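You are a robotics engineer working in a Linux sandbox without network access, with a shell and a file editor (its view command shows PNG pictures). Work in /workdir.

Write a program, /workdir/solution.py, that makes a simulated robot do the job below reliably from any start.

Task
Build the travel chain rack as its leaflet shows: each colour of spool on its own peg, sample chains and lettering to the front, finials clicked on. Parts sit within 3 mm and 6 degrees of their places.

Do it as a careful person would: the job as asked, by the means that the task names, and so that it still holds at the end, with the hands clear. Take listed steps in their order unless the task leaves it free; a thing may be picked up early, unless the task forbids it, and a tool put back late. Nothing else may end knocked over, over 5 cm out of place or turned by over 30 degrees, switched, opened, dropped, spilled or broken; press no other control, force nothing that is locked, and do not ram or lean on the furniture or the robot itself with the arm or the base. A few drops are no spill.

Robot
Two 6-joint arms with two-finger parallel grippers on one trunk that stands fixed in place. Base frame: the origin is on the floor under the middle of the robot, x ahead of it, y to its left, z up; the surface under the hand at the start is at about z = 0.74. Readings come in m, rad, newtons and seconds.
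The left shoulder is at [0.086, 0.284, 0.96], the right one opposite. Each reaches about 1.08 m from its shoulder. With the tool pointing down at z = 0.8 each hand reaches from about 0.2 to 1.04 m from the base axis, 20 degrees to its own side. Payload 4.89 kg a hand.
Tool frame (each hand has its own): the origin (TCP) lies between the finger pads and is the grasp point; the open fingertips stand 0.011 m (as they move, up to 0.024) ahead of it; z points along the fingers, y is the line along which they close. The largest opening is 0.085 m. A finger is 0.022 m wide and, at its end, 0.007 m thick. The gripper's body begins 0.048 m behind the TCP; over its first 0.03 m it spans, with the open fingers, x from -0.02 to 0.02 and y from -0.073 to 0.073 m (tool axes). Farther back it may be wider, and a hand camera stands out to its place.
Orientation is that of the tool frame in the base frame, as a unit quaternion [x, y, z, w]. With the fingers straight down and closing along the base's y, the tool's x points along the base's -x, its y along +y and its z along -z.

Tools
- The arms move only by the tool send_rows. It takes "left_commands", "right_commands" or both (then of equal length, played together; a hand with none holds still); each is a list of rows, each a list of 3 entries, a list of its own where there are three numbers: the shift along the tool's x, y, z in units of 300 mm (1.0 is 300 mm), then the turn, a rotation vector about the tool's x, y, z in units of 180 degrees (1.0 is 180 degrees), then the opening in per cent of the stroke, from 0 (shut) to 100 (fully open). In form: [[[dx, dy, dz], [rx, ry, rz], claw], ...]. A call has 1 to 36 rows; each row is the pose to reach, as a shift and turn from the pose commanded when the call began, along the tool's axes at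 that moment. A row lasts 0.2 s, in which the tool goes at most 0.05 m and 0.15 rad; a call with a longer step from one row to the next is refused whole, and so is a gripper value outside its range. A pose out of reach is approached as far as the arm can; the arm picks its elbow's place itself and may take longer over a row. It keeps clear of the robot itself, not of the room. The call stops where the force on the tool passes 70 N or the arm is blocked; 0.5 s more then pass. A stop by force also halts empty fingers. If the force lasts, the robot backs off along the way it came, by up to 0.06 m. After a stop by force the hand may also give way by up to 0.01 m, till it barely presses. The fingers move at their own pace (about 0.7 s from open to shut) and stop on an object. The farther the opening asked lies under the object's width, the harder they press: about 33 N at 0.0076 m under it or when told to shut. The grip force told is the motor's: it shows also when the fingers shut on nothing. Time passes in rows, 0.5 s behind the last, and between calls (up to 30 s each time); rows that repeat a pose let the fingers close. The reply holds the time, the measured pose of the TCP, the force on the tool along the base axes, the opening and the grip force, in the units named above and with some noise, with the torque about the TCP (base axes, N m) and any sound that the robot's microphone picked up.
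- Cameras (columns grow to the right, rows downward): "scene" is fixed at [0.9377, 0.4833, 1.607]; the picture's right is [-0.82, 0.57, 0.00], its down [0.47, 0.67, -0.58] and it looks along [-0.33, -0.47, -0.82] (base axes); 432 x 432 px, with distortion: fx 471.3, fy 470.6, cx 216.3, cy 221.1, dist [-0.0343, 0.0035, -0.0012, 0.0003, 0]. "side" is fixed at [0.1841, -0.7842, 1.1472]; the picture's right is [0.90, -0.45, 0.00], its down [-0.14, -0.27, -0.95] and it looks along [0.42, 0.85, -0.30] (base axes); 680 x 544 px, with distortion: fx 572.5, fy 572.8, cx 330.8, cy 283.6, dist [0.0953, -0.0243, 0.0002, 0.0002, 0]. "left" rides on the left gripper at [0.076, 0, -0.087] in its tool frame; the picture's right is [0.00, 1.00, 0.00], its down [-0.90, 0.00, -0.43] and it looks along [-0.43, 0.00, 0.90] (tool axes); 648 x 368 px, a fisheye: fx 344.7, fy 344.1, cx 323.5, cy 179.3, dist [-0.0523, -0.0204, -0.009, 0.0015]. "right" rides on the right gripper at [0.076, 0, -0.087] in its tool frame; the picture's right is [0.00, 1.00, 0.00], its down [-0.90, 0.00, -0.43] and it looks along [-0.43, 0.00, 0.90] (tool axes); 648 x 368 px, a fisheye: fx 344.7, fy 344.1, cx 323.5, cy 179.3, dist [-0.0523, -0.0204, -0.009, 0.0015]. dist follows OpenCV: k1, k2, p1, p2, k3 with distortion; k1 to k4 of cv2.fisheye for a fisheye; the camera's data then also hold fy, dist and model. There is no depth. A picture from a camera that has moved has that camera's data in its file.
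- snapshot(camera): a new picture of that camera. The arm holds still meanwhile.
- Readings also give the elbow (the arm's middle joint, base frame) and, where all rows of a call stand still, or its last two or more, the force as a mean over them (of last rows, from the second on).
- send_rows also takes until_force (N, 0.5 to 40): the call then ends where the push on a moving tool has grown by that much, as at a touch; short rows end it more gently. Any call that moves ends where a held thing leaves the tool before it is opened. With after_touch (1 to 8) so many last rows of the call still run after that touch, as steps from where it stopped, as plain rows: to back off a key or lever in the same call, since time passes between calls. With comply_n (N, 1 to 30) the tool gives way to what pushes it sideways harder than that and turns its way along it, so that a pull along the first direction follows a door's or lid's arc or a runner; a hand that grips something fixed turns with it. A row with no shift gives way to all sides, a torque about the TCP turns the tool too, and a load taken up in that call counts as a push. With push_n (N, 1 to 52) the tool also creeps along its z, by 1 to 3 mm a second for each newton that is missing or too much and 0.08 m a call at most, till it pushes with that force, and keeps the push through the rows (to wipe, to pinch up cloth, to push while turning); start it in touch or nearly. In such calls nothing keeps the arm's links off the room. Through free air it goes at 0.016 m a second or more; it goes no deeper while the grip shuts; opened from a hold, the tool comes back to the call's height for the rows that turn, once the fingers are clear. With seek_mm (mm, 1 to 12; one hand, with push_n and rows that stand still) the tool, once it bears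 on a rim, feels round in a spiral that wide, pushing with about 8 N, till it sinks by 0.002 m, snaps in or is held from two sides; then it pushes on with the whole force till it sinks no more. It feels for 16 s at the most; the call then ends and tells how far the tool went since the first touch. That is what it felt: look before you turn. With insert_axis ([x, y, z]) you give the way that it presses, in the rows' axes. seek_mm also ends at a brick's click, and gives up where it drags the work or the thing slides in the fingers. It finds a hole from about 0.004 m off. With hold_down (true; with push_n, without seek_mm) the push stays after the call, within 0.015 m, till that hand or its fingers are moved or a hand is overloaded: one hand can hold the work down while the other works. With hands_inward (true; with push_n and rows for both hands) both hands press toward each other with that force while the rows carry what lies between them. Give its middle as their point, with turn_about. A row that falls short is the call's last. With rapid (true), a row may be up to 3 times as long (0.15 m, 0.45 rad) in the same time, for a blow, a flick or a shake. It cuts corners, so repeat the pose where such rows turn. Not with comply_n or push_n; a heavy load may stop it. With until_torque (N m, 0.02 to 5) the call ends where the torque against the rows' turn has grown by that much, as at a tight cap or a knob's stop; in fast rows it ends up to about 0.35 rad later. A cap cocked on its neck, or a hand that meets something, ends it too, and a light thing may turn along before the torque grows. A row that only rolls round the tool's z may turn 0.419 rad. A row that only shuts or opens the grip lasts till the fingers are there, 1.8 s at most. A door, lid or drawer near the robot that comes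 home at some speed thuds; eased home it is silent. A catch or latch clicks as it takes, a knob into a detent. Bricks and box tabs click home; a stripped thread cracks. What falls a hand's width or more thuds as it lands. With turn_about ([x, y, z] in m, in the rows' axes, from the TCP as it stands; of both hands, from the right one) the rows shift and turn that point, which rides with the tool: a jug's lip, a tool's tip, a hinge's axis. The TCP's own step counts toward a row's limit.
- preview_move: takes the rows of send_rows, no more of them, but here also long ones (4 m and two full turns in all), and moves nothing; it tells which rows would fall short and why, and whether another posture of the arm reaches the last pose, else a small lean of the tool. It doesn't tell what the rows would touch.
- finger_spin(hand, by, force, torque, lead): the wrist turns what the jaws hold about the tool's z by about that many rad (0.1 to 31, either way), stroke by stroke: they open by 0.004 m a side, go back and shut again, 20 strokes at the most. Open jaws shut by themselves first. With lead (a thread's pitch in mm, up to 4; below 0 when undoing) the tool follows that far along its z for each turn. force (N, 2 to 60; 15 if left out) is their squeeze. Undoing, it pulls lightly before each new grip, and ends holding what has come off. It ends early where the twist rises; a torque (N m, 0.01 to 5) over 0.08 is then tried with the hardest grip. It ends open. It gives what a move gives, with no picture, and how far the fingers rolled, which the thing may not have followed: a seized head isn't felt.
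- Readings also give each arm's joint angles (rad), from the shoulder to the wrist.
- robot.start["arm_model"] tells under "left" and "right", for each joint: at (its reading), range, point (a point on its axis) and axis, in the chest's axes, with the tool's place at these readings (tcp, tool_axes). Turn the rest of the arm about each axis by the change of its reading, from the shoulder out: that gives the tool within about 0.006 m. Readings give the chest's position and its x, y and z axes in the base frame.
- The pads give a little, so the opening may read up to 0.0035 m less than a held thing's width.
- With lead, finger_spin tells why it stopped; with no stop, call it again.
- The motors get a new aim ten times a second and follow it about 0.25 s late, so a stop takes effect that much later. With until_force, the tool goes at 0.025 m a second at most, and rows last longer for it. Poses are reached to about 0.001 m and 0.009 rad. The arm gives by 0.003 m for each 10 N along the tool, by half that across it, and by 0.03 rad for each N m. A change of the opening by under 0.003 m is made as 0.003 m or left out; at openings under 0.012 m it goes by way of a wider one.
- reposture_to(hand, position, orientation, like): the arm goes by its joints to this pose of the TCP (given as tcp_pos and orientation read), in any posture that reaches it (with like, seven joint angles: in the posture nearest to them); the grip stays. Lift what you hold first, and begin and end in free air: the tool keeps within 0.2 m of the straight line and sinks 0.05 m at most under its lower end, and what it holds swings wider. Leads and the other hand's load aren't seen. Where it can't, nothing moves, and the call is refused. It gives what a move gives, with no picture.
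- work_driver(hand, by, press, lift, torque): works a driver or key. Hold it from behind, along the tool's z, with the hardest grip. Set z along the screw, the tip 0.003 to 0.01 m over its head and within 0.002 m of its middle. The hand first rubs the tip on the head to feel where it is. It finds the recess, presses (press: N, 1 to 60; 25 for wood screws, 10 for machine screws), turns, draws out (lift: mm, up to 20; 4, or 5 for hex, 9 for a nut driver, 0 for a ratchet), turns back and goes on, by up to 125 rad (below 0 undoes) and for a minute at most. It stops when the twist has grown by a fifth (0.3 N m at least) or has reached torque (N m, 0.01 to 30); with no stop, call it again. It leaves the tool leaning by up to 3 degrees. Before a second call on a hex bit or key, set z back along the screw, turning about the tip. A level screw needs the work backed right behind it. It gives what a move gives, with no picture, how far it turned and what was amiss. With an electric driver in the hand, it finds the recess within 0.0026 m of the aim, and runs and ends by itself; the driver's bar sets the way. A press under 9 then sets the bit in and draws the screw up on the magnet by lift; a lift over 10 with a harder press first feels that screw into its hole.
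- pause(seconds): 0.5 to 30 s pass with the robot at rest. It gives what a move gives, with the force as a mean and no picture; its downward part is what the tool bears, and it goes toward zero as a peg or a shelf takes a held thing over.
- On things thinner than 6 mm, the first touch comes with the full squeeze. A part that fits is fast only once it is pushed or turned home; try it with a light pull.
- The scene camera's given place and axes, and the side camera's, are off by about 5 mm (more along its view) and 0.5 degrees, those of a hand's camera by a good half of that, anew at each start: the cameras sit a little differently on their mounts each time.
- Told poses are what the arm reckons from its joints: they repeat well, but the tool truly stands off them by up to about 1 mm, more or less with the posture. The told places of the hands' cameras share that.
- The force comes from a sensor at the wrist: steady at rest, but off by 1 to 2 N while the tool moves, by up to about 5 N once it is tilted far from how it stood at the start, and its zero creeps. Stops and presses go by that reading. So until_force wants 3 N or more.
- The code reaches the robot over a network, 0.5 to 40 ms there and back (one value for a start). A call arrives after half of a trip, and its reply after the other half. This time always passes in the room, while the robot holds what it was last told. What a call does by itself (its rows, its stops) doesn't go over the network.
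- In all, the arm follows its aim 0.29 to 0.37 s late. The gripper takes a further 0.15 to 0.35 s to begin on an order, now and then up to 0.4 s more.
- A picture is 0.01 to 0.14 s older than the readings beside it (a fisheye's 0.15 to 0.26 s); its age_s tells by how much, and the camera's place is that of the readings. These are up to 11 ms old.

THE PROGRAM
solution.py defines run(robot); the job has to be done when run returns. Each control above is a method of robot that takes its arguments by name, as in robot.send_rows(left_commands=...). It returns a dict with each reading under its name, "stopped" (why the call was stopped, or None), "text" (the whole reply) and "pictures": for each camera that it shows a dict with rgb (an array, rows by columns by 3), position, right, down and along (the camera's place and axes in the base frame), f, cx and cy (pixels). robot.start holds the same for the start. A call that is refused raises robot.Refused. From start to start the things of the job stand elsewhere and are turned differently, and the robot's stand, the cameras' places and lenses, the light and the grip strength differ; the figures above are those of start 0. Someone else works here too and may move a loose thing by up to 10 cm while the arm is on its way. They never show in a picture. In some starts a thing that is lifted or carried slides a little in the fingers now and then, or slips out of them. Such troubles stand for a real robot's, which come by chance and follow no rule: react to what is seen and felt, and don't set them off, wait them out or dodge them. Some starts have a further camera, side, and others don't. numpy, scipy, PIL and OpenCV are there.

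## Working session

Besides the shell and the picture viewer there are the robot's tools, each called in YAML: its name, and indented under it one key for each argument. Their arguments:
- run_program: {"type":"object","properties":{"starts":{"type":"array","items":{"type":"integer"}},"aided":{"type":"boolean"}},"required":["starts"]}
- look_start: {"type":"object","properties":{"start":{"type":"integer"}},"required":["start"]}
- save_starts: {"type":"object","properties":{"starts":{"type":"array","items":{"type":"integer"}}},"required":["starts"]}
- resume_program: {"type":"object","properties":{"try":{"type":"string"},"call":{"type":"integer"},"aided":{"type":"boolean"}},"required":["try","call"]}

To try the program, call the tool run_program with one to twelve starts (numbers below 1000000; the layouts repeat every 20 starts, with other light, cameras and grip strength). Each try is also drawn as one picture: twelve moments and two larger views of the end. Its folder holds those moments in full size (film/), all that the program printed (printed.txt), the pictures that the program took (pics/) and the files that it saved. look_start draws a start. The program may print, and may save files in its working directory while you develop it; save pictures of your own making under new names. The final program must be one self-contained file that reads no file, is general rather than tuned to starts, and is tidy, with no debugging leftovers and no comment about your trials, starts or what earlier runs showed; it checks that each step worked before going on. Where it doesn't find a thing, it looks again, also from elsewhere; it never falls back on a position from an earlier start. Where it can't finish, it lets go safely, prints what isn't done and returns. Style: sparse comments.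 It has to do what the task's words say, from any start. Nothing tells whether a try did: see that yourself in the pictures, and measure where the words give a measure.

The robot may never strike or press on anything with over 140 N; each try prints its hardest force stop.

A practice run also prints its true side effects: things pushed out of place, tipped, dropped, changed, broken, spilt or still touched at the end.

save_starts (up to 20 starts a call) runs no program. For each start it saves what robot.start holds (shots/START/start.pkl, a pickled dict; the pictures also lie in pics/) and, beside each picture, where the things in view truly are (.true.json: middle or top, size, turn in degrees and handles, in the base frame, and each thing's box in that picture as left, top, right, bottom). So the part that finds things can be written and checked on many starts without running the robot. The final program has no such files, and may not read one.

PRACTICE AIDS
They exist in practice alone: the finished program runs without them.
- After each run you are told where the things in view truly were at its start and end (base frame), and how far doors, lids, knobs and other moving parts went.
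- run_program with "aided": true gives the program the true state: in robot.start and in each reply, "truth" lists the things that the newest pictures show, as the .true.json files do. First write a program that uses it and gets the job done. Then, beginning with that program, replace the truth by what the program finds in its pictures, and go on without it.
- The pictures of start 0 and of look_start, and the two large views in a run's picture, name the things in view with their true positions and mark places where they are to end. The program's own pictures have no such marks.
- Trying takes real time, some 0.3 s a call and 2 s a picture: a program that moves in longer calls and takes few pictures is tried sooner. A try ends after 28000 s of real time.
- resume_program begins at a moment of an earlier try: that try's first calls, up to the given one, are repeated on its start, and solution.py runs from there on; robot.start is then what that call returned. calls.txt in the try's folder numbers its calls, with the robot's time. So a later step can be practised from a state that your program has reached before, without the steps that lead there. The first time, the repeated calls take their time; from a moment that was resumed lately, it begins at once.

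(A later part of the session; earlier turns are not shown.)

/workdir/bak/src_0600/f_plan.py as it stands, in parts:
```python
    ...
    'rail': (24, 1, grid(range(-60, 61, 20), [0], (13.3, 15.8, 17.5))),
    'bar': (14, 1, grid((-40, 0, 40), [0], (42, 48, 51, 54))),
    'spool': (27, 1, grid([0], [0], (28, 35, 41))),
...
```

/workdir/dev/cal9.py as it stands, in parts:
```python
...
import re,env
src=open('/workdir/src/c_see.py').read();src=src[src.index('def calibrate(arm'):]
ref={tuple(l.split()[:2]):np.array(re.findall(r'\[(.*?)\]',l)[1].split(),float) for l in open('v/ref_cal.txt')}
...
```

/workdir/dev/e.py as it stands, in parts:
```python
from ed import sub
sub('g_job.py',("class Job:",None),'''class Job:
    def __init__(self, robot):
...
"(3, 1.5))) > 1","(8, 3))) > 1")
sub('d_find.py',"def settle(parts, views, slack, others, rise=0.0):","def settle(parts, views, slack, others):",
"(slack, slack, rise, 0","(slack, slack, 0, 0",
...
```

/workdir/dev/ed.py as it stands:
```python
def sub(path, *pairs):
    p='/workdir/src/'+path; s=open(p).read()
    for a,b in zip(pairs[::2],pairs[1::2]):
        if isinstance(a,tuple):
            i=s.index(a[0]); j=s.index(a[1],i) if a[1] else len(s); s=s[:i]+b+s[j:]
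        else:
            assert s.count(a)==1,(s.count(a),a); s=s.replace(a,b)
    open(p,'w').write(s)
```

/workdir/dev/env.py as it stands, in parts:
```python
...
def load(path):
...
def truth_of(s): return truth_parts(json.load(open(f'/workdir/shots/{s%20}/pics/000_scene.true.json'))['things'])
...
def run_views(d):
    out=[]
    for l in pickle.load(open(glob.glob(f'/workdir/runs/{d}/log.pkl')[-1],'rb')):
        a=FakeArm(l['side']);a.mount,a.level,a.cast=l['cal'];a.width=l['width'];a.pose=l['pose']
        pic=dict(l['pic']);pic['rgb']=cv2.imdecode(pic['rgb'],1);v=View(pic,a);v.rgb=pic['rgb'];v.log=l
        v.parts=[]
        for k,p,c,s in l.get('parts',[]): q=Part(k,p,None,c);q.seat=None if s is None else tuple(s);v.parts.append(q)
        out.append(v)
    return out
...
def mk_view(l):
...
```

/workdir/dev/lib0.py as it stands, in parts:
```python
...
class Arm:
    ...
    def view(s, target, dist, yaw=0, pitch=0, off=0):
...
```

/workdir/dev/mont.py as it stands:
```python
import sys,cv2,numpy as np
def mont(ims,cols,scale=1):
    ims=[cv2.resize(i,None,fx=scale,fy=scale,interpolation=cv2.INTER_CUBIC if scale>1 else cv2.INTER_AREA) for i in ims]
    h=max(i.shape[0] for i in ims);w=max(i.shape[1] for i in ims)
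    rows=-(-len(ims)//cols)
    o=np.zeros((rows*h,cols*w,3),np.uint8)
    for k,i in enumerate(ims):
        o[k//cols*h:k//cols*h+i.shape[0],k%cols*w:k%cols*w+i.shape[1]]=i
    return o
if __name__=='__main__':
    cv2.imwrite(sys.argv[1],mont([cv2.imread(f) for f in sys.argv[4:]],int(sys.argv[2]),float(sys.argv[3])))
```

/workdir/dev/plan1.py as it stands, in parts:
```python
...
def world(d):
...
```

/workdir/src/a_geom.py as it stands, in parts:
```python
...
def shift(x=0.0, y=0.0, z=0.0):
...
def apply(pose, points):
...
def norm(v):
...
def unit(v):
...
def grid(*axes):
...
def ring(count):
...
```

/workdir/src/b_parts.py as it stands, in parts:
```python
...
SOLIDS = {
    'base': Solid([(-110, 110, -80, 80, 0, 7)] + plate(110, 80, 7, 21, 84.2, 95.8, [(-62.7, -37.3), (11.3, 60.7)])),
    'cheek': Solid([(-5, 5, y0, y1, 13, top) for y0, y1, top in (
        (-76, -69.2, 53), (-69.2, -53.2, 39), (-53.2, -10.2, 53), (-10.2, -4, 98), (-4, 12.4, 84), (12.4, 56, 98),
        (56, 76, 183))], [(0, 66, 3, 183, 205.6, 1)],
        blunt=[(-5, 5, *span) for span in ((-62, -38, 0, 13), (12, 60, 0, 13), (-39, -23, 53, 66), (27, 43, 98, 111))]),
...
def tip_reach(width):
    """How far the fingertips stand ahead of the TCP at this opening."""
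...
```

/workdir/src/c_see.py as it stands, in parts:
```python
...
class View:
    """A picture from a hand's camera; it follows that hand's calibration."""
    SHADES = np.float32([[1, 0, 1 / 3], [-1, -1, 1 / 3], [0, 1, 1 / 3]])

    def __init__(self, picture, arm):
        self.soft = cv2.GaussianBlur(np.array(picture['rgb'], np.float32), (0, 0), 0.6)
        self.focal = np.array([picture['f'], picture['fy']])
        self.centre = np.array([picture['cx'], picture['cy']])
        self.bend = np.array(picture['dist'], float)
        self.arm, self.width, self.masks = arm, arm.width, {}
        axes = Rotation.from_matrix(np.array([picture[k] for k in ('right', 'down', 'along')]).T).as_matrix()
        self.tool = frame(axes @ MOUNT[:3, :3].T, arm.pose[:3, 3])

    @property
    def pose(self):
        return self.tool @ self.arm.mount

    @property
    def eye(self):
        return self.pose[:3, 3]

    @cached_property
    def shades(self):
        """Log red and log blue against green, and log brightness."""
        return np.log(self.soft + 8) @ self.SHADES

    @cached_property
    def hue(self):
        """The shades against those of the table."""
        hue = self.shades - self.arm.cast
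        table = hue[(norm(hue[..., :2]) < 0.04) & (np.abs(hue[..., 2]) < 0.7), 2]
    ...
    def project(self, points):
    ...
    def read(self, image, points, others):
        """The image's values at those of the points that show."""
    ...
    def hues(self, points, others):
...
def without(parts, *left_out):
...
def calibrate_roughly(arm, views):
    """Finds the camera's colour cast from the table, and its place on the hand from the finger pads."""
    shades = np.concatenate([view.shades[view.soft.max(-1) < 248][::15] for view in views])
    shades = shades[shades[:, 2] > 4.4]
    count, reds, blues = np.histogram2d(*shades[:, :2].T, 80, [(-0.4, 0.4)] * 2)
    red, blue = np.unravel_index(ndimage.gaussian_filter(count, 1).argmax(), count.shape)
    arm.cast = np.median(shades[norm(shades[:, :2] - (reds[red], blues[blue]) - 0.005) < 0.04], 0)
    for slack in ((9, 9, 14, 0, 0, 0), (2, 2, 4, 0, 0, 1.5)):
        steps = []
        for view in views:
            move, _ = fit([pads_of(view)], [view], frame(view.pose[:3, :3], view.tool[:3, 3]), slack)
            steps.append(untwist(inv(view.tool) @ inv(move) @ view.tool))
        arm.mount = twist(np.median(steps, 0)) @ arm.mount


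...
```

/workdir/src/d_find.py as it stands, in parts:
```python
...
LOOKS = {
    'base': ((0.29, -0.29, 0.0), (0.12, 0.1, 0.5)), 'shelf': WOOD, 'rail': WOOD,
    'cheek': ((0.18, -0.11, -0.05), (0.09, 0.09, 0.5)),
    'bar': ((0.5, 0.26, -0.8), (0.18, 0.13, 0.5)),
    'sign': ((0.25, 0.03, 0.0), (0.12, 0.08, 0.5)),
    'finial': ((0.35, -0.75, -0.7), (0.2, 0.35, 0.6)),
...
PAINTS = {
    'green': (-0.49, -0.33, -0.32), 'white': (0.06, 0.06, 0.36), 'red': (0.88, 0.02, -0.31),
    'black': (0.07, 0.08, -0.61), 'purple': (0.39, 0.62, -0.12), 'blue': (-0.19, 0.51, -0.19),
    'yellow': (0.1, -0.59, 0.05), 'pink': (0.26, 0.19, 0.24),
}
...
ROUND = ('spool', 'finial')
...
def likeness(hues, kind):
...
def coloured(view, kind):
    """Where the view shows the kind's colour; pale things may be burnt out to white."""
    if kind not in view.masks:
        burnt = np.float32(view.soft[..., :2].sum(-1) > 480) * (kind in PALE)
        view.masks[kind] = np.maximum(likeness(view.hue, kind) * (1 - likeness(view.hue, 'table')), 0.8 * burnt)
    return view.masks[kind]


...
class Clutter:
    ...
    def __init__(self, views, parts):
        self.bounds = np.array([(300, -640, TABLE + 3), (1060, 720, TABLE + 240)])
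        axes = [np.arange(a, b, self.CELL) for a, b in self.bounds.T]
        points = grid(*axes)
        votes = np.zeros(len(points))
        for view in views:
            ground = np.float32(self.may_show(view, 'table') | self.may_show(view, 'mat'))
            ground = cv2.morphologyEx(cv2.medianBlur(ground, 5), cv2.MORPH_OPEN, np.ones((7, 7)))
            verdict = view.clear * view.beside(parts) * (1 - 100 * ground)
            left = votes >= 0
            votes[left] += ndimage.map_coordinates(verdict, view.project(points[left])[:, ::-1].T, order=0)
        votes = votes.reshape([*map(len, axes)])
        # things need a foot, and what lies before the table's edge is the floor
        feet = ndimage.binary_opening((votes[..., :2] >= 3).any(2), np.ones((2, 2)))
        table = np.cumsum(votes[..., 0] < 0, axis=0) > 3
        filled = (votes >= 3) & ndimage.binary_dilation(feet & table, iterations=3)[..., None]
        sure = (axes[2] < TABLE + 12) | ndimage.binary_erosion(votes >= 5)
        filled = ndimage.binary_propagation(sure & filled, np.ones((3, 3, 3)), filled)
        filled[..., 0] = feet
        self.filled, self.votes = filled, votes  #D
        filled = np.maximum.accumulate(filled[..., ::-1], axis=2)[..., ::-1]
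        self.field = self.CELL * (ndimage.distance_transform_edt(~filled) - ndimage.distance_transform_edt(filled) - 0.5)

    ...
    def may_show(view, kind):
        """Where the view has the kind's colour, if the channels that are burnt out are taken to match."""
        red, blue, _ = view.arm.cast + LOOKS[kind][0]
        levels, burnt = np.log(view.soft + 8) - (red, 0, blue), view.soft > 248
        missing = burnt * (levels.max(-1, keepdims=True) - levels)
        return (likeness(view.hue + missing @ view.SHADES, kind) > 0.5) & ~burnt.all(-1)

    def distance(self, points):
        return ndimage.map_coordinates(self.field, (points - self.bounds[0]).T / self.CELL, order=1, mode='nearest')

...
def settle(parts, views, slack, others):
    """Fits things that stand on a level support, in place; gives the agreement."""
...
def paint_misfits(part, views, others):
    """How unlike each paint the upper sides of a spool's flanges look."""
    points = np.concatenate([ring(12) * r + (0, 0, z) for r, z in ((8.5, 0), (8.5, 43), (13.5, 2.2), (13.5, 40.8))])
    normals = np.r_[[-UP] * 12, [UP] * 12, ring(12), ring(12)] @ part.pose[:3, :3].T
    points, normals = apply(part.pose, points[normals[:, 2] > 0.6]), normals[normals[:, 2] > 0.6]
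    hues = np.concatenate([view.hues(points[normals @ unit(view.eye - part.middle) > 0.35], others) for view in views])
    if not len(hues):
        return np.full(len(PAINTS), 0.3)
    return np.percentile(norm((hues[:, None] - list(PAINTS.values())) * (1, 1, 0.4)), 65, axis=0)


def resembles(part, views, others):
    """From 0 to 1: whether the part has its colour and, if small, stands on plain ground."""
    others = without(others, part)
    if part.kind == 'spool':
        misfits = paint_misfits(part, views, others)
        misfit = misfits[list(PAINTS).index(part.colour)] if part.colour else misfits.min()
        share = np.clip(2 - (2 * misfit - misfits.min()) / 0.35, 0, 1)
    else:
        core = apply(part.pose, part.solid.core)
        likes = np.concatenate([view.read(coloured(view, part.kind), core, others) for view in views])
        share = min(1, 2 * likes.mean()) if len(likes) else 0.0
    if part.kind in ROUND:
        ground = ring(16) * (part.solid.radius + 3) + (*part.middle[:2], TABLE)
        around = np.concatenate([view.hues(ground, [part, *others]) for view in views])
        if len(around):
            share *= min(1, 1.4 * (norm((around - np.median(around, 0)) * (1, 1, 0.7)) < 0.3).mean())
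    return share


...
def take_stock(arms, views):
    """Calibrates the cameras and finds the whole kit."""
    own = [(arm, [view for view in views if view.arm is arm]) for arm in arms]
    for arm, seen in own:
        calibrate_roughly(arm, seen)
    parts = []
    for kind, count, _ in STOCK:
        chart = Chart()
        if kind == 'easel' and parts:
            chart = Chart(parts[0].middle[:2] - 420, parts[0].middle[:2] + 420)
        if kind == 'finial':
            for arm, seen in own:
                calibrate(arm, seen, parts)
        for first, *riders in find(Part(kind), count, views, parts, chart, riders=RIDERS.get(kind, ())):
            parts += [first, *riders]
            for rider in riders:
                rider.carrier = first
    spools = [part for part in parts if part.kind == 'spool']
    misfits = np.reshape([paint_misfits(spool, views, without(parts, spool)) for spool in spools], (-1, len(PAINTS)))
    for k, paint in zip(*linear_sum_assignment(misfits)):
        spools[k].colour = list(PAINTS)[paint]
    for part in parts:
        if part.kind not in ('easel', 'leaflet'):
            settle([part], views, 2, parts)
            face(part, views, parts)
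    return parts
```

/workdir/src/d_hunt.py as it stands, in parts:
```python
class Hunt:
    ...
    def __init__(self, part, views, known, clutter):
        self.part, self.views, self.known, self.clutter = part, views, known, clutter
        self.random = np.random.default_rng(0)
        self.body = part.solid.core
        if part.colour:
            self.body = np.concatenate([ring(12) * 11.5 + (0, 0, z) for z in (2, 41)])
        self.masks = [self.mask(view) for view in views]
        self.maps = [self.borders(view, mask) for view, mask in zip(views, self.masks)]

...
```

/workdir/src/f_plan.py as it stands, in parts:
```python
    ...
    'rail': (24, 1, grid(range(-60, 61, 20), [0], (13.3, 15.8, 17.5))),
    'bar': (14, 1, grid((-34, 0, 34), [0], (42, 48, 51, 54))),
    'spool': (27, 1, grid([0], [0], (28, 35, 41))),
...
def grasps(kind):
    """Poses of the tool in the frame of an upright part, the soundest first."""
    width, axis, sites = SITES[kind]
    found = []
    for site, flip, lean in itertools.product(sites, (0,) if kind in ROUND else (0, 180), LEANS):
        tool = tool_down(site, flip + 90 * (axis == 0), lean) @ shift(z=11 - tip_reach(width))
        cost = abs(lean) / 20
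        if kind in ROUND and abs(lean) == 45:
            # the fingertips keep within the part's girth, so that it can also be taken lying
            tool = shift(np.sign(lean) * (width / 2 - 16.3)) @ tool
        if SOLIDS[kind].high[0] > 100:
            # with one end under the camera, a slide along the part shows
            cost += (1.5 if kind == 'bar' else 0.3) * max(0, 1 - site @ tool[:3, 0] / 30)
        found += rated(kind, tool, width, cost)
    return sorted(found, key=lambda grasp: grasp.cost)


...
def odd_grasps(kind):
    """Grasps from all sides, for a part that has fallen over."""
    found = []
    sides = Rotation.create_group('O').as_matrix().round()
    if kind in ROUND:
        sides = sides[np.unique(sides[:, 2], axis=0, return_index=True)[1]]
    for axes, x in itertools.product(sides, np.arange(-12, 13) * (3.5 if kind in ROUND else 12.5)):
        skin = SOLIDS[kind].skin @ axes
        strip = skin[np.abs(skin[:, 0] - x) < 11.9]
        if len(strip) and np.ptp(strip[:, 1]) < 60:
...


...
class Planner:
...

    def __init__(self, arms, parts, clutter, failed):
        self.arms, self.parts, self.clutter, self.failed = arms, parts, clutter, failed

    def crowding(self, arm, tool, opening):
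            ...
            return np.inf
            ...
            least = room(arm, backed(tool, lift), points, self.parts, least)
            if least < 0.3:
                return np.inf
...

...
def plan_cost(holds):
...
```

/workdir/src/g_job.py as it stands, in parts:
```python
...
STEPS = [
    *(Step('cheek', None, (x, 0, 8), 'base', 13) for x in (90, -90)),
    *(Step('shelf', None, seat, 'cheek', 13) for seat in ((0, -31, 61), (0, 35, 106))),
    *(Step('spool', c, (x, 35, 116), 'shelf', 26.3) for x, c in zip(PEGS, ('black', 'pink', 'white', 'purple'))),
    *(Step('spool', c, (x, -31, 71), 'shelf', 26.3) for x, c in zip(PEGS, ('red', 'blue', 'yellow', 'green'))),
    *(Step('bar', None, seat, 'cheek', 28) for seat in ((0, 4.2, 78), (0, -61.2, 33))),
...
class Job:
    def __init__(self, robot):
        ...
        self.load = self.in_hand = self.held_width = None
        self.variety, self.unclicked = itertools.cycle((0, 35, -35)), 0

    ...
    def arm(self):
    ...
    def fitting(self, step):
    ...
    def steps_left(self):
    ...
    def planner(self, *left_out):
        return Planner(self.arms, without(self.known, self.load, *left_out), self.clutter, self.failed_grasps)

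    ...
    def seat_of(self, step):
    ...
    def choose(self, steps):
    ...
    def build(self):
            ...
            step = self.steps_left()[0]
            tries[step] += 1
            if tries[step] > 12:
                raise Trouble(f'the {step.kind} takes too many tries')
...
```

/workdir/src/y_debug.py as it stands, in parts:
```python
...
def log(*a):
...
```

```bash
cd /workdir/dev && export OMP_NUM_THREADS=1 && python - <<'EOF'
from ed import sub
sub('f_plan.py',"grid((-34, 0, 34)","grid((-40, 0, 40)",
"""        if SOLIDS[kind].high[0] > 100:
""","""        if kind in ('shelf', 'rail'):
""","(1.5 if kind == 'bar' else 0.3) * max","0.3 * max",
"""    def __init__(self, arms, parts, clutter, failed):
        self.arms, self.parts, self.clutter, self.failed = arms, parts, clutter, failed
""","""    def __init__(self, arms, parts, clutter, failed, tries):
        self.arms, self.parts, self.clutter, self.failed = arms, parts, clutter, failed
        # places are known to about a millimetre: as a step's tries mount, the fingers may seem to brush things
        self.gap = np.interp(tries, (2, 5), (0.3, -1.5))
""","if least < 0.3:","if least < self.gap:")
sub('g_job.py',"self.clutter, self.failed_grasps)","self.clutter, self.failed_grasps, self.tries)",
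"""self.variety, self.unclicked = itertools.cycle((0, 35, -35)), 0""","""self.variety, self.tries, self.unclicked = itertools.cycle((0, 35, -35)), 0, 0""",
"""            tries[step] += 1
            if tries[step] > 12:""","""            self.tries = tries[step] = tries[step] + 1
            if self.tries > 12:""")
EOF
cat > bar1.py <<'EOF'
from plan1 import *
rng=np.random.default_rng(0)
for d in sys.argv[1:]:
    job=world(d)
    for step in STEPS[:12]:
        p=[p for p in job.fitting(step) if p.seat is None][0];p.pose=job.seat_of(step);p.seat=step.seat
    state=[(p,p.pose,p.seat) for p in job.parts];out=[]
    for k in range(4):
        for p,pose,seat in state: p.seat=seat;p.pose=shift(*rng.normal(0,.8,2)*(k>0),0)@pose
        s='';job.tries=0
        while job.steps_left()[0].kind=='bar' and job.tries<8:
            job.tries+=1
            t,p,step=job.choose(job.steps_left()[:1])
            if t[-1].arm is not job.arm: job.arms.reverse()
            p.pose,p.seat=t[-1].pose,step and step.seat
            g=apply(t[-1].grasp.tool,(0,0,tip_reach(14)-11));s+=f"[{g[0]:.0f},{g[2]:.0f} d{t[-1].drop} c{plan_cost(t):.1f}]" if step else 'T'
            if step: job.tries=0
        out.append(s)
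    print(d[9:],*out,flush=True)
EOF
cd ..; (python dev/bar1.py 015_start120 014_start101 017_start122 014_start103 014_start104 017_start125 018_start126 014_start107 014_start108 014_start109 > /tmp/a.txt 2>&1 & python dev/bar1.py 014_start110 014_start111 013_start72 014_start113 014_start114 018_start135 012_start76 014_start117 013_start78 014_start119 > /tmp/b.txt 2>&1; wait; cat /tmp/a.txt /tmp/b.txt)
```

```text
120 [0,54 d3 c1.6][0,54 d3 c1.8] [0,54 d3 c1.7][0,54 d3 c1.8] [0,54 d3 c1.7][0,54 d3 c1.9] [0,54 d3 c1.7][-40,54 d3 c2.3]
101 [0,54 d3 c1.6][0,54 d3 c1.8] [0,54 d3 c1.5][0,54 d3 c1.8] [0,54 d3 c2.0][0,54 d3 c2.1] [0,54 d3 c1.5][0,54 d3 c1.9]
122 [0,54 d3 c1.7][40,54 d3 c3.0] [0,54 d3 c2.1]T[0,54 d3 c1.8] [0,54 d3 c1.9][40,54 d3 c3.0] [0,54 d3 c1.9][40,54 d3 c2.9]
103 [0,54 d3 c1.6][0,54 d3 c1.7] [0,54 d3 c1.8][-40,54 d3 c2.0] [0,54 d3 c1.6][0,54 d12 c3.0] [0,54 d3 c1.6][-40,54 d3 c2.2]
104 [0,54 d3 c1.7][-40,54 d3 c2.8] [0,54 d3 c1.8]T[0,54 d3 c1.7] [0,54 d3 c1.8][-40,54 d3 c2.7] [0,54 d3 c1.6][-40,54 d3 c2.8]
125 [0,54 d3 c1.7][0,54 d3 c1.8] [0,54 d3 c1.6][0,54 d12 c3.1] [0,54 d3 c1.9][0,54 d3 c2.2] [40,54 d3 c2.1][0,54 d3 c1.9]
126 [0,54 d3 c1.7][0,54 d3 c1.8] [0,54 d3 c1.9][0,54 d3 c2.1] [0,54 d3 c1.9][-40,54 d3 c2.4] [0,54 d3 c1.8][0,54 d3 c1.9]
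107 [0,54 d3 c1.7][0,54 d3 c1.8] [0,54 d3 c1.6][0,54 d3 c1.9] [40,54 d3 c2.5][0,54 d3 c2.0] [-40,54 d3 c2.5][0,54 d3 c1.9]
108 [0,54 d3 c1.7][0,54 d3 c1.7] [0,54 d3 c2.1][0,54 d3 c1.7] [0,54 d3 c1.5][0,54 d3 c1.8] [0,54 d3 c2.0][0,54 d3 c1.6]
109 [0,54 d3 c1.7][-40,54 d3 c2.6] [0,54 d3 c1.9][-40,54 d3 c2.6] [0,54 d3 c1.8][0,54 d12 c3.3] [0,54 d3 c1.7][-40,54 d3 c2.4]
110 [0,54 d3 c1.7][0,54 d3 c1.8] [40,54 d3 c2.1][0,54 d3 c2.0] [0,54 d3 c1.5][0,54 d3 c1.8] [0,54 d3 c1.8][0,54 d3 c2.2]
111 [0,54 d3 c2.0][0,54 d3 c1.7] [40,54 d3 c2.1][-40,54 d3 c2.3] [0,54 d3 c2.2][0,54 d3 c2.0] [0,54 d3 c2.1][0,54 d3 c2.1]
72 [0,54 d3 c1.6][0,54 d3 c2.1] [0,54 d3 c2.0][-40,54 d12 c4.0] [0,54 d3 c1.8][40,54 d3 c2.2] [0,54 d3 c1.5][0,54 d3 c1.9]
113 [0,54 d3 c1.7][0,54 d3 c1.8] [0,54 d3 c1.7][0,54 d3 c2.2] [-40,54 d3 c2.1][0,54 d3 c2.1] [0,54 d3 c1.7][0,54 d3 c2.0]
114 [0,54 d3 c2.0][0,54 d3 c1.9] [0,54 d12 c3.0][-40,54 d3 c2.9] [0,54 d3 c2.1][0,54 d3 c2.0] [0,54 d3 c2.2][0,54 d3 c2.2]
135 [0,54 d3 c1.7]T[0,54 d3 c1.8] [0,54 d3 c2.2]T[-40,54 d3 c2.6] [0,54 d3 c1.8][-40,54 d12 c3.8] [0,54 d3 c1.9]T[40,54 d3 c2.3]
76 [0,54 d3 c1.7][0,54 d3 c2.4] [0,54 d3 c1.9][0,54 d3 c2.3] [0,54 d3 c1.6][0,54 d3 c2.6] [0,54 d3 c1.8][0,54 d3 c2.7]
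117 [0,54 d3 c1.7][0,54 d3 c1.8] [0,54 d3 c1.5][0,54 d3 c2.0] [40,54 d3 c2.5][0,54 d3 c2.1] [0,54 d3 c1.9][0,54 d3 c2.1]
78 [0,54 d3 c1.7][0,54 d3 c1.8] [40,54 d3 c2.6][0,54 d3 c2.1] [0,54 d3 c1.5][0,54 d3 c1.8] [0,54 d3 c1.6][0,54 d3 c2.0]
119 [0,54 d3 c1.7][0,54 d3 c2.2] [0,54 d3 c1.5][0,54 d3 c1.9] [0,54 d3 c1.8][0,54 d3 c2.1] [0,54 d3 c1.7][0,54 d3 c2.2]
```

```bash
cd /workdir && export OMP_NUM_THREADS=1 && cat > dev/expo.py <<'EOF'
import glob,cv2,numpy as np,re,sys
r={}
for f in glob.glob('runs/*/pics/000_[lr]*.png')+glob.glob('shots/*/pics/000_[lr]*.png'):
    s=re.search(r'(\d+)/pics',f)[1]+f.split('_')[-1][0]
    if s in r: continue
    im=cv2.imread(f)[20:220,120:530].astype(float);r[s]=(np.percentile(im[...,1],50),(im[...,1]>248).mean())
L=sorted(r.items(),key=lambda k:k[1]);print(len(L))
print('dark',[(k,int(a)) for k,(a,b) in L[:8]]);print('bright',[(k,int(a),round(float(b),2)) for k,(a,b) in L[-14:]]);print(np.percentile([a for a,b in r.values()],[5,25,50,75,95]))
EOF
python dev/expo.py
```

```text
172
dark [('146l', 106), ('107l', 116), ('66l', 122), ('1r', 132), ('6l', 132), ('46l', 133), ('110l', 134), ('7l', 134)]
bright [('15r', 201, 0.01), ('111r', 202, 0.0), ('14r', 202, 0.01), ('126r', 202, 0.02), ('149r', 204, 0.0), ('75r', 204, 0.02), ('4l', 206, 0.01), ('21l', 206, 0.03), ('16r', 209, 0.03), ('44l', 214, 0.01), ('38r', 215, 0.04), ('142l', 230, 0.16), ('126l', 252, 0.58), ('141r', 254, 0.62)]
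[134.55 150.   165.   183.   204.  ]
```

save_starts:
  starts: [200,201,202,203,204,205,206,207,208,209,210,211,212,213,214,215,216,217,218,219]

```text
shots/200: start.pkl, pics/000_scene.true.json, pics/000_right.true.json, pics/000_left.true.json, pics/000_side.true.json
shots/201: start.pkl, pics/000_scene.true.json, pics/000_right.true.json, pics/000_left.true.json, pics/000_side.true.json
shots/202: start.pkl, pics/000_scene.true.json, pics/000_right.true.json, pics/000_left.true.json, pics/000_side.true.json
shots/203: start.pkl, pics/000_scene.true.json, pics/000_right.true.json, pics/000_left.true.json, pics/000_side.true.json
shots/204: start.pkl, pics/000_scene.true.json, pics/000_right.true.json, pics/000_left.true.json, pics/000_side.true.json
shots/205: start.pkl, pics/000_scene.true.json, pics/000_right.true.json, pics/000_left.true.json, pics/000_side.true.json
shots/206: start.pkl, pics/000_scene.true.json, pics/000_right.true.json, pics/000_left.true.json, pics/000_side.true.json
shots/207: start.pkl, pics/000_scene.true.json, pics/000_right.true.json, pics/000_left.true.json, pics/000_side.true.json
shots/208: start.pkl, pics/000_scene.true.json, pics/000_right.true.json, pics/000_left.true.json, pics/000_side.true.json
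shots/209: start.pkl, pics/000_scene.true.json, pics/000_right.true.json, pics/000_left.true.json, pics/000_side.true.json
shots/210: start.pkl, pics/000_scene.true.json, pics/000_right.true.json, pics/000_left.true.json, pics/000_side.true.json
shots/211: start.pkl, pics/000_scene.true.json, pics/000_right.true.json, pics/000_left.true.json, pics/000_side.true.json
shots/212: start.pkl, pics/000_scene.true.json, pics/000_right.true.json, pics/000_left.true.json, pics/000_side.true.json
shots/213: start.pkl, pics/000_scene.true.json, pics/000_right.true.json, pics/000_left.true.json, pics/000_side.true.json
shots/214: start.pkl, pics/000_scene.true.json, pics/000_right.true.json, pics/000_left.true.json, pics/000_side.true.json
shots/215: start.pkl, pics/000_scene.true.json, pics/000_right.true.json, pics/000_left.true.json, pics/000_side.true.json
shots/216: start.pkl, pics/000_scene.true.json, pics/000_right.true.json, pics/000_left.true.json, pics/000_side.true.json
shots/217: start.pkl, pics/000_scene.true.json, pics/000_right.true.json, pics/000_left.true.json, pics/000_side.true.json
shots/218: start.pkl, pics/000_scene.true.json, pics/000_right.true.json, pics/000_left.true.json, pics/000_side.true.json
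shots/219: start.pkl, pics/000_scene.true.json, pics/000_right.true.json, pics/000_left.true.json, pics/000_side.true.json
```

save_starts:
  starts: [220,221,222,223,224,225,226,227,228,229,230,231,232,233,234,235,236,237,238,239]

```text
shots/220: start.pkl, pics/000_scene.true.json, pics/000_right.true.json, pics/000_left.true.json, pics/000_side.true.json
shots/221: start.pkl, pics/000_scene.true.json, pics/000_right.true.json, pics/000_left.true.json, pics/000_side.true.json
shots/222: start.pkl, pics/000_scene.true.json, pics/000_right.true.json, pics/000_left.true.json, pics/000_side.true.json
shots/223: start.pkl, pics/000_scene.true.json, pics/000_right.true.json, pics/000_left.true.json, pics/000_side.true.json
shots/224: start.pkl, pics/000_scene.true.json, pics/000_right.true.json, pics/000_left.true.json, pics/000_side.true.json
shots/225: start.pkl, pics/000_scene.true.json, pics/000_right.true.json, pics/000_left.true.json, pics/000_side.true.json
shots/226: start.pkl, pics/000_scene.true.json, pics/000_right.true.json, pics/000_left.true.json, pics/000_side.true.json
shots/227: start.pkl, pics/000_scene.true.json, pics/000_right.true.json, pics/000_left.true.json, pics/000_side.true.json
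shots/228: start.pkl, pics/000_scene.true.json, pics/000_right.true.json, pics/000_left.true.json, pics/000_side.true.json
shots/229: start.pkl, pics/000_scene.true.json, pics/000_right.true.json, pics/000_left.true.json, pics/000_side.true.json
shots/230: start.pkl, pics/000_scene.true.json, pics/000_right.true.json, pics/000_left.true.json, pics/000_side.true.json
shots/231: start.pkl, pics/000_scene.true.json, pics/000_right.true.json, pics/000_left.true.json, pics/000_side.true.json
shots/232: start.pkl, pics/000_scene.true.json, pics/000_right.true.json, pics/000_left.true.json, pics/000_side.true.json
shots/233: start.pkl, pics/000_scene.true.json, pics/000_right.true.json, pics/000_left.true.json, pics/000_side.true.json
shots/234: start.pkl, pics/000_scene.true.json, pics/000_right.true.json, pics/000_left.true.json, pics/000_side.true.json
shots/235: start.pkl, pics/000_scene.true.json, pics/000_right.true.json, pics/000_left.true.json, pics/000_side.true.json
shots/236: start.pkl, pics/000_scene.true.json, pics/000_right.true.json, pics/000_left.true.json, pics/000_side.true.json
shots/237: start.pkl, pics/000_scene.true.json, pics/000_right.true.json, pics/000_left.true.json, pics/000_side.true.json
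shots/238: start.pkl, pics/000_scene.true.json, pics/000_right.true.json, pics/000_left.true.json, pics/000_side.true.json
shots/239: start.pkl, pics/000_scene.true.json, pics/000_right.true.json, pics/000_left.true.json, pics/000_side.true.json
```

save_starts:
  starts: [240,241,242,243,244,245,246,247,248,249,250,251,252,253,254,255,256,257,258,259]

```text
shots/240: start.pkl, pics/000_scene.true.json, pics/000_right.true.json, pics/000_left.true.json, pics/000_side.true.json
shots/241: start.pkl, pics/000_scene.true.json, pics/000_right.true.json, pics/000_left.true.json, pics/000_side.true.json
shots/242: start.pkl, pics/000_scene.true.json, pics/000_right.true.json, pics/000_left.true.json, pics/000_side.true.json
shots/243: start.pkl, pics/000_scene.true.json, pics/000_right.true.json, pics/000_left.true.json, pics/000_side.true.json
shots/244: start.pkl, pics/000_scene.true.json, pics/000_right.true.json, pics/000_left.true.json, pics/000_side.true.json
shots/245: start.pkl, pics/000_scene.true.json, pics/000_right.true.json, pics/000_left.true.json, pics/000_side.true.json
shots/246: start.pkl, pics/000_scene.true.json, pics/000_right.true.json, pics/000_left.true.json, pics/000_side.true.json
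shots/247: start.pkl, pics/000_scene.true.json, pics/000_right.true.json, pics/000_left.true.json, pics/000_side.true.json
shots/248: start.pkl, pics/000_scene.true.json, pics/000_right.true.json, pics/000_left.true.json, pics/000_side.true.json
shots/249: start.pkl, pics/000_scene.true.json, pics/000_right.true.json, pics/000_left.true.json, pics/000_side.true.json
shots/250: start.pkl, pics/000_scene.true.json, pics/000_right.true.json, pics/000_left.true.json, pics/000_side.true.json
shots/251: start.pkl, pics/000_scene.true.json, pics/000_right.true.json, pics/000_left.true.json, pics/000_side.true.json
shots/252: start.pkl, pics/000_scene.true.json, pics/000_right.true.json, pics/000_left.true.json, pics/000_side.true.json
shots/253: start.pkl, pics/000_scene.true.json, pics/000_right.true.json, pics/000_left.true.json, pics/000_side.true.json
shots/254: start.pkl, pics/000_scene.true.json, pics/000_right.true.json, pics/000_left.true.json, pics/000_side.true.json
shots/255: start.pkl, pics/000_scene.true.json, pics/000_right.true.json, pics/000_left.true.json, pics/000_side.true.json
shots/256: start.pkl, pics/000_scene.true.json, pics/000_right.true.json, pics/000_left.true.json, pics/000_side.true.json
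shots/257: start.pkl, pics/000_scene.true.json, pics/000_right.true.json, pics/000_left.true.json, pics/000_side.true.json
shots/258: start.pkl, pics/000_scene.true.json, pics/000_right.true.json, pics/000_left.true.json, pics/000_side.true.json
shots/259: start.pkl, pics/000_scene.true.json, pics/000_right.true.json, pics/000_left.true.json, pics/000_side.true.json
```

save_starts:
  starts: [260,261,262,263,264,265,266,267,268,269,270,271,272,273,274,275,276,277,278,279]

```text
shots/260: start.pkl, pics/000_scene.true.json, pics/000_right.true.json, pics/000_left.true.json, pics/000_side.true.json
shots/261: start.pkl, pics/000_scene.true.json, pics/000_right.true.json, pics/000_left.true.json, pics/000_side.true.json
shots/262: start.pkl, pics/000_scene.true.json, pics/000_right.true.json, pics/000_left.true.json, pics/000_side.true.json
shots/263: start.pkl, pics/000_scene.true.json, pics/000_right.true.json, pics/000_left.true.json, pics/000_side.true.json
shots/264: start.pkl, pics/000_scene.true.json, pics/000_right.true.json, pics/000_left.true.json, pics/000_side.true.json
shots/265: start.pkl, pics/000_scene.true.json, pics/000_right.true.json, pics/000_left.true.json, pics/000_side.true.json
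shots/266: start.pkl, pics/000_scene.true.json, pics/000_right.true.json, pics/000_left.true.json, pics/000_side.true.json
shots/267: start.pkl, pics/000_scene.true.json, pics/000_right.true.json, pics/000_left.true.json, pics/000_side.true.json
shots/268: start.pkl, pics/000_scene.true.json, pics/000_right.true.json, pics/000_left.true.json, pics/000_side.true.json
shots/269: start.pkl, pics/000_scene.true.json, pics/000_right.true.json, pics/000_left.true.json, pics/000_side.true.json
shots/270: start.pkl, pics/000_scene.true.json, pics/000_right.true.json, pics/000_left.true.json, pics/000_side.true.json
shots/271: start.pkl, pics/000_scene.true.json, pics/000_right.true.json, pics/000_left.true.json, pics/000_side.true.json
shots/272: start.pkl, pics/000_scene.true.json, pics/000_right.true.json, pics/000_left.true.json, pics/000_side.true.json
shots/273: start.pkl, pics/000_scene.true.json, pics/000_right.true.json, pics/000_left.true.json, pics/000_side.true.json
shots/274: start.pkl, pics/000_scene.true.json, pics/000_right.true.json, pics/000_left.true.json, pics/000_side.true.json
shots/275: start.pkl, pics/000_scene.true.json, pics/000_right.true.json, pics/000_left.true.json, pics/000_side.true.json
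shots/276: start.pkl, pics/000_scene.true.json, pics/000_right.true.json, pics/000_left.true.json, pics/000_side.true.json
shots/277: start.pkl, pics/000_scene.true.json, pics/000_right.true.json, pics/000_left.true.json, pics/000_side.true.json
shots/278: start.pkl, pics/000_scene.true.json, pics/000_right.true.json, pics/000_left.true.json, pics/000_side.true.json
shots/279: start.pkl, pics/000_scene.true.json, pics/000_right.true.json, pics/000_left.true.json, pics/000_side.true.json
```

save_starts:
  starts: [280,281,282,283,284,285,286,287,288,289,290,291,292,293,294,295,296,297,298,299]

```text
shots/280: start.pkl, pics/000_scene.true.json, pics/000_right.true.json, pics/000_left.true.json, pics/000_side.true.json
shots/281: start.pkl, pics/000_scene.true.json, pics/000_right.true.json, pics/000_left.true.json, pics/000_side.true.json
shots/282: start.pkl, pics/000_scene.true.json, pics/000_right.true.json, pics/000_left.true.json, pics/000_side.true.json
shots/283: start.pkl, pics/000_scene.true.json, pics/000_right.true.json, pics/000_left.true.json, pics/000_side.true.json
shots/284: start.pkl, pics/000_scene.true.json, pics/000_right.true.json, pics/000_left.true.json, pics/000_side.true.json
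shots/285: start.pkl, pics/000_scene.true.json, pics/000_right.true.json, pics/000_left.true.json, pics/000_side.true.json
shots/286: start.pkl, pics/000_scene.true.json, pics/000_right.true.json, pics/000_left.true.json, pics/000_side.true.json
shots/287: start.pkl, pics/000_scene.true.json, pics/000_right.true.json, pics/000_left.true.json, pics/000_side.true.json
shots/288: start.pkl, pics/000_scene.true.json, pics/000_right.true.json, pics/000_left.true.json, pics/000_side.true.json
shots/289: start.pkl, pics/000_scene.true.json, pics/000_right.true.json, pics/000_left.true.json, pics/000_side.true.json
shots/290: start.pkl, pics/000_scene.true.json, pics/000_right.true.json, pics/000_left.true.json, pics/000_side.true.json
shots/291: start.pkl, pics/000_scene.true.json, pics/000_right.true.json, pics/000_left.true.json, pics/000_side.true.json
shots/292: start.pkl, pics/000_scene.true.json, pics/000_right.true.json, pics/000_left.true.json, pics/000_side.true.json
shots/293: start.pkl, pics/000_scene.true.json, pics/000_right.true.json, pics/000_left.true.json, pics/000_side.true.json
shots/294: start.pkl, pics/000_scene.true.json, pics/000_right.true.json, pics/000_left.true.json, pics/000_side.true.json
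shots/295: start.pkl, pics/000_scene.true.json, pics/000_right.true.json, pics/000_left.true.json, pics/000_side.true.json
shots/296: start.pkl, pics/000_scene.true.json, pics/000_right.true.json, pics/000_left.true.json, pics/000_side.true.json
shots/297: start.pkl, pics/000_scene.true.json, pics/000_right.true.json, pics/000_left.true.json, pics/000_side.true.json
shots/298: start.pkl, pics/000_scene.true.json, pics/000_right.true.json, pics/000_left.true.json, pics/000_side.true.json
shots/299: start.pkl, pics/000_scene.true.json, pics/000_right.true.json, pics/000_left.true.json, pics/000_side.true.json
```

```bash
cd /workdir && export OMP_NUM_THREADS=1 && cat > dev/expo.py <<'EOF'
import glob,cv2,numpy as np,re,sys
from scipy import ndimage
r={}
for f in glob.glob('runs/*/pics/000_[lr]*.png')+glob.glob('shots/*/pics/000_[lr]*.png'):
    s=re.search(r'(\d+)/pics',f)[1]+f.split('_')[-1][0]
    if s in r: continue
    full=cv2.imread(f).astype(np.float32);im=full[20:220,120:530];L=np.log(cv2.GaussianBlur(im,(0,0),1.5)+8)
    ok=(im.max(-1)<248)&(L.mean(-1)>4.4);a,b=(L[...,2]-L[...,1])[ok],(L[...,0]-L[...,1])[ok]
    c,x,y=np.histogram2d(a,b,80,[(-.4,.4)]*2);i,j=np.unravel_index(ndimage.gaussian_filter(c,1).argmax(),c.shape)
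    g=full.mean(-1)[20:340,120:530];noise=np.median(np.abs(g-cv2.GaussianBlur(g,(0,0),1.5)))
    e=[np.percentile(np.hypot(*np.gradient(cv2.GaussianBlur(g,(0,0),q))),99) for q in(.5,2.5)]
    r[s]=(np.percentile(im[...,1],50),x[i],y[j],noise,e[0]/e[1])
for k,n in enumerate(('level','red','blue','noise','sharp')):
    L=sorted(r,key=lambda s:r[s][k]);print(n,' '.join(f'{s}:{r[s][k]:.3g}' for s in L[:6]),'|',f'{r[L[len(L)//2]][k]:.3g}','|',' '.join(f'{s}:{r[s][k]:.3g}' for s in L[-7:]))
EOF
python dev/expo.py
```

```text
level 146l:106 246l:107 217l:115 107l:116 66l:122 287l:124 | 167 | 142l:230 215l:232 211r:239 276l:249 126l:252 236r:253 141r:254
red 16r:-0.27 272l:-0.17 40r:-0.14 294l:-0.14 249l:-0.13 46r:-0.12 | -0.05 | 228l:0.02 250l:0.05 125r:0.06 61l:0.09 10l:0.1 110l:0.11 287l:0.15
blue 287l:-0.27 110l:-0.22 61l:-0.22 10l:-0.21 107l:-0.2 250l:-0.19 | -0.1 | 11r:-0.02 249l:-0.02 227l:-0.01 264r:-0.01 264l:0 272l:0.01 16r:0.04
noise 21r:0.589 261r:0.591 104l:0.603 142r:0.604 255r:0.609 298r:0.618 | 1.16 | 268r:2.06 2l:2.08 38l:2.09 270r:2.09 218r:2.1 141l:2.16 10r:2.36
sharp 239r:1.9 104l:1.94 21r:1.95 131r:1.96 275l:1.97 206r:1.97 | 2.4 | 9r:2.83 67l:2.83 213r:2.84 218r:2.85 238r:2.89 10l:3.47 10r:3.79
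```

```bash
cd /workdir/dev && export OMP_NUM_THREADS=1 && cat > pm.py <<'EOF'
from env import *
for d in sys.argv[1:]:
    L=pickle.load(open(f'/workdir/runs/{d}/log.pkl','rb'));cal={l['side']:l['cal'] for l in L}
    V=[mk_view(dict(l,cal=cal[l['side']])) for l in L[:13]];T=truth_of(int(d[9:]))
    print(d,{s:c[2] for s,c in cal.items()},[int(np.median(v.soft[...,1][v.clear>0])) for v in V])
    for p in T:
        if p.kind!='spool': continue
        settle([p],V,3,T);o=without(T,p);s=''
        for side in('left','right'):
            pts=apply(p.pose,ring(12)*8.5+(0,0,43));S=[v for v in V if v.arm.side==side]
            h=np.concatenate([v.hues(pts,o) for v in S]);c=np.concatenate([v.read(v.soft,pts,o) for v in S])
            s+=f' {len(h)} {np.median(c,0).astype(int)} {np.median(h,0)}' if len(h) else ' -'
        m=paint_misfits(p,V,o);print(p.colour,PAINTS[p.colour],s,'own',m[list(PAINTS).index(p.colour)].round(2),'min',m.min().round(2),'res',round(resembles(p,V,o),2))
EOF
python pm.py 020_start141
```

```text
020_start141 {'left': array([-0.07, -0.07,  5.35], dtype=float32), 'right': array([-0.05, -0.09,  5.4 ], dtype=float32)} [206, 180, 199, 205, 210, 208, 254, 253, 254, 254, 254, 240, 213]
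red (0.88, 0.02, -0.31)  36 [242  93  86] [ 0.93  0.01 -0.43] 53 [254 155 147] [ 0.52  0.04 -0.26] own 0.33 min 0.33 res 1.0
blue (-0.19, 0.51, -0.19)  12 [106 143 226] [-0.22  0.51 -0.32] 44 [156 211 254] [-0.2   0.27 -0.17] own 0.25 min 0.25 res 1.0
yellow (0.1, -0.59, 0.05)  12 [253 240 103] [ 0.12 -0.73 -0.12] 72 [254 254 201] [ 0.05 -0.13 -0.01] own 0.47 min 0.47 res 0.65
green (-0.49, -0.33, -0.32)  20 [105 194 125] [-0.51 -0.34 -0.41] 41 [160 254 186] [-0.39 -0.21 -0.21] own 0.16 min 0.16 res 1.0
black (0.07, 0.08, -0.61)  24 [81 79 81] [ 0.08  0.08 -0.87] 36 [146 141 139] [ 0.08  0.08 -0.5 ] own 0.08 min 0.08 res 1.0
pink (0.26, 0.19, 0.24)  36 [254 210 235] [0.23 0.18 0.17] 60 [254 254 254] [0.05 0.09 0.08] own 0.24 min 0.19 res 1.0
white (0.06, 0.06, 0.36)  46 [253 254 253] [0.06 0.07 0.18] 36 [254 254 254] [0.05 0.09 0.07] own 0.12 min 0.12 res 1.0
purple (0.39, 0.62, -0.12)  24 [159 105 205] [ 0.46  0.7  -0.3 ] 60 [242 159 254] [ 0.4   0.54 -0.07] own 0.15 min 0.15 res 1.0
```

```bash
cd /workdir/dev && export OMP_NUM_THREADS=1 && python - <<'EOF'
from ed import sub
sub('c_see.py',"""    @cached_property
    def shades(self):""","""    @property
    def shades(self):""")
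sub('d_find.py',
"""        view.masks[kind] = np.maximum(likeness(view.hue, kind) * (1 - likeness(view.hue, 'table')), 0.8 * burnt)
    return view.masks[kind]
""","""        view.masks = {kind: np.maximum(likeness(view.hue, kind) * (1 - likeness(view.hue, 'table')), 0.8 * burnt)}
    return view.masks[kind]


def burnt_away(hues, burnt, wanted):
    \"\"\"What the hues lack of the wanted one, as far as the channels that are burnt out can account for it.\"\"\"
    levels = (hues - np.float32(wanted))[..., (0, 2, 1)] * np.float32([1, 0, 1])
    return (burnt * (levels.max(-1, keepdims=True) - levels)) @ View.SHADES
""",
("        \"\"\"Where the view has the kind's colour, if the channels","    def distance(self, points):\n        return ndimage"),
"""        burnt = view.soft > view.BURNT
        return (likeness(view.hue + burnt_away(view.hue, burnt, LOOKS[kind][0]), kind) > 0.5) & ~burnt.all(-1)

""",
("    hues = np.concatenate([view.hues(points[normals @","def resembles"),
"""    facing = [(view, points[normals @ unit(view.eye - part.middle) > 0.35]) for view in views]
    hues = np.concatenate([view.hues(spots, others) for view, spots in facing])
    if not len(hues):
        return np.full(len(PAINTS), 0.3)
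    burnt = np.concatenate([view.read(view.soft, spots, others) > view.BURNT for view, spots in facing])
    best = burnt.sum(1) <= np.sort(burnt.sum(1))[:10].max()
    hues, burnt, paints = hues[best, None], burnt[best, None], list(PAINTS.values())
    return np.percentile(norm((hues + 0.7 * burnt_away(hues, burnt, paints) - paints) * (1, 1, 0.4)), 65, axis=0)


""",
"""            left = votes >= 0
            votes[left] += ndimage.map_coordinates(verdict, view.project(points[left])[:, ::-1].T, order=0)
""","""            for left in np.array_split(np.flatnonzero(votes >= 0), 8):
                votes[left] += ndimage.map_coordinates(verdict, view.project(points[left])[:, ::-1].T, order=0)
""")
sub('c_see.py',"view.soft.max(-1) < 248","view.soft.max(-1) < view.BURNT","""[0, 1, 1 / 3]])
""","""[0, 1, 1 / 3]])
    BURNT = 248
""")
sub('d_hunt.py',"""        self.part, self.views, self.known, self.clutter = part, views, known, clutter
""","""        views = sorted(views, key=lambda view: norm(view.eye - part.middle))[:6]
        self.part, self.views, self.known, self.clutter = part, views, known, clutter
""")
EOF
cat > pm2.py <<'EOF'
from env import *
for d in sys.argv[1:]:
    L=pickle.load(open(f'/workdir/runs/{d}/log.pkl','rb'));cal={l['side']:l['cal'] for l in L}
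    if any(c[2] is None for c in cal.values()): continue
    V=[mk_view(dict(l,cal=cal[l['side']])) for l in L[:13]];T=truth_of(int(d[9:]))
    S=[[p for p in T if p.colour==c][0] for c in PAINTS]
    for p in S: settle([p],V,3,T)
    M=np.array([paint_misfits(p,V,without(T,p)) for p in S]);D=M+M.T-np.diag(M)-np.diag(M)[:,None]+np.eye(8)
    print(d[9:],'own',np.diag(M).max().round(2),list(PAINTS)[np.diag(M).argmax()][:3],'swap',D.min().round(2),end=' | ',flush=True)
EOF
python pm2.py 020_start141 018_start126 $(cd ../runs; ls -d 014_* 012_*); echo; python pics.py 019_start141 13
```

```text
141 own 0.19 yel swap 0.38 | 126 own 0.19 red swap 0.2 | 60 own 0.3 yel swap 0.44 | 62 own 0.15 red swap 0.42 | 65 own 0.2 yel swap 0.37 | 66 own 0.36 yel swap 0.44 | 72 own 0.34 yel swap 0.42 | 75 own 0.23 yel swap 0.39 | 76 own 0.13 pur swap 0.39 | 78 own 0.33 yel swap 0.45 | 101 own 0.24 yel swap 0.46 | 103 own 0.32 yel swap 0.45 | 104 own 0.26 yel swap 0.44 | 107 own 0.2 pin swap 0.41 | 108 own 0.2 yel swap 0.24 | 109 own 0.33 yel swap 0.44 | 111 own 0.31 yel swap 0.2 | 113 own 0.26 yel swap 0.44 | 114 own 0.26 yel swap 0.43 | 117 own 0.13 gre swap 0.47 | 119 own 0.3 yel swap 0.45 | 
148
13 82 s 312 MB bas 0.72 sta 0.66 eas 0.63 bar 0.74 bar 0.70 she 0.63 she 0.57 rai 0.73 spo 0.62 spo 0.61 spo 0.61 spo 0.57 spo 0.56 spo 0.55 spo 0.53 spo 0.53 fin 0.98 fin 0.76
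347
```

```bash
cd /workdir/dev && export OMP_NUM_THREADS=1 && cat > pm3.py <<'EOF'
from env import *
R={c:[] for c in PAINTS}
for d in sys.argv[1:]:
    L=pickle.load(open(f'/workdir/runs/{d}/log.pkl','rb'));cal={l['side']:l['cal'] for l in L}
    if any(c[2] is None for c in cal.values()): continue
    V=[mk_view(dict(l,cal=cal[l['side']])) for l in L[:13]];T=truth_of(int(d[9:]))
    for p in T:
        if p.colour:
            settle([p],V,3,T);o=without(T,p);pts=apply(p.pose,ring(12)*8.5+(0,0,43))
            for v in V:
                h=v.hues(pts,o);c=v.read(v.soft,pts,o);h=h[c.max(1)<248] if len(h) else h
                if len(h)>8: R[p.colour].append(np.median(h,0))
for c,r in R.items(): print(c,PAINTS[c],len(r),*np.percentile(r,[10,50,90],axis=0))
EOF
python pm3.py $(cd ../runs; ls -d 014_* 012_* 017_*) & python - <<'EOF'
from ed import sub
sub('d_find.py',"        if kind == 'finial':\n            for arm, seen in own:","        if kind in ROUND:\n            for arm, seen in own:")
EOF
python -m cProfile -s cumtime pics.py 019_start141 13 | grep -E "src|_find|_see|_geom|^13" | head -22 | cut -c1-200; wait
```

```text
green (-0.49, -0.33, -0.32) 185 [-0.6  -0.4  -0.44] [-0.52 -0.35 -0.36] [-0.41 -0.29 -0.26]
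white (0.06, 0.06, 0.36) 79 [0.05 0.03 0.25] [0.07 0.05 0.33] [0.09 0.09 0.42]
red (0.88, 0.02, -0.31) 154 [ 0.75  0.01 -0.51] [ 0.95  0.02 -0.37] [ 1.05  0.04 -0.2 ]
black (0.07, 0.08, -0.61) 182 [ 0.07  0.06 -0.84] [ 0.08  0.08 -0.69] [ 0.09  0.08 -0.48]
purple (0.39, 0.62, -0.12) 183 [ 0.35  0.55 -0.25] [ 0.42  0.65 -0.16] [ 0.47  0.71 -0.08]
blue (-0.19, 0.51, -0.19) 171 [-0.28  0.48 -0.34] [-0.24  0.52 -0.25] [-0.16  0.56 -0.16]
yellow (0.1, -0.59, 0.05) 80 [ 0.06 -0.94 -0.15] [ 0.16 -0.74  0.02] [ 0.2  -0.48  0.12]
pink (0.26, 0.19, 0.24) 85 [0.19 0.18 0.11] [0.35 0.21 0.21] [0.44 0.22 0.3 ]
13 111 s 315 MB bas 0.72 sta 0.66 eas 0.63 bar 0.74 bar 0.70 she 0.63 she 0.57 rai 0.73 spo 0.84 spo 0.79 spo 0.78 spo 0.76 spo 0.74 spo 0.72 spo 0.61 spo 0.59 fin 0.98 fin 0.77
        1    0.003    0.003  111.395  111.395 d_find.py:269(take_stock)
        8    0.015    0.002   94.053   11.757 d_find.py:210(find)
    15512    7.159    0.000   72.082    0.005 c_see.py:91(__init__)
     1238    0.310    0.000   72.078    0.058 c_see.py:140(traces)
      153    0.286    0.002   64.682    0.423 c_see.py:167(fit)
      127    0.019    0.000   63.512    0.500 d_find.py:148(settle)
      907    0.034    0.000   58.837    0.065 c_see.py:175(traced)
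    19724    2.183    0.000   28.263    0.001 c_see.py:65(shows)
   166743    4.968    0.000   26.152    0.000 a_geom.py:118(hides)
        8    3.204    0.400   23.792    2.974 d_find.py:86(spots)
   480571    9.489    0.000   19.797    0.000 a_geom.py:122(crosses)
    15260    2.548    0.000   19.620    0.001 a_geom.py:190(outline)
        4    0.197    0.049    9.622    2.406 c_see.py:220(calibrate)
        8    0.283    0.035    8.285    1.036 d_find.py:78(edges)
    54891    3.081    0.000    7.730    0.000 c_see.py:53(project)
      218    0.027    0.000    7.345    0.034 d_find.py:179(resembles)
      107    0.009    0.000    6.943    0.065 d_find.py:198(merit_of)
   255752    0.559    0.000    6.404    0.000 a_geom.py:56(norm)
    15000    0.235    0.000    5.417    0.000 c_see.py:73(sample)
     4472    0.051    0.000    4.666    0.001 c_see.py:78(read)
      312    2.122    0.007    4.061    0.013 d_find.py:33(likeness)
```

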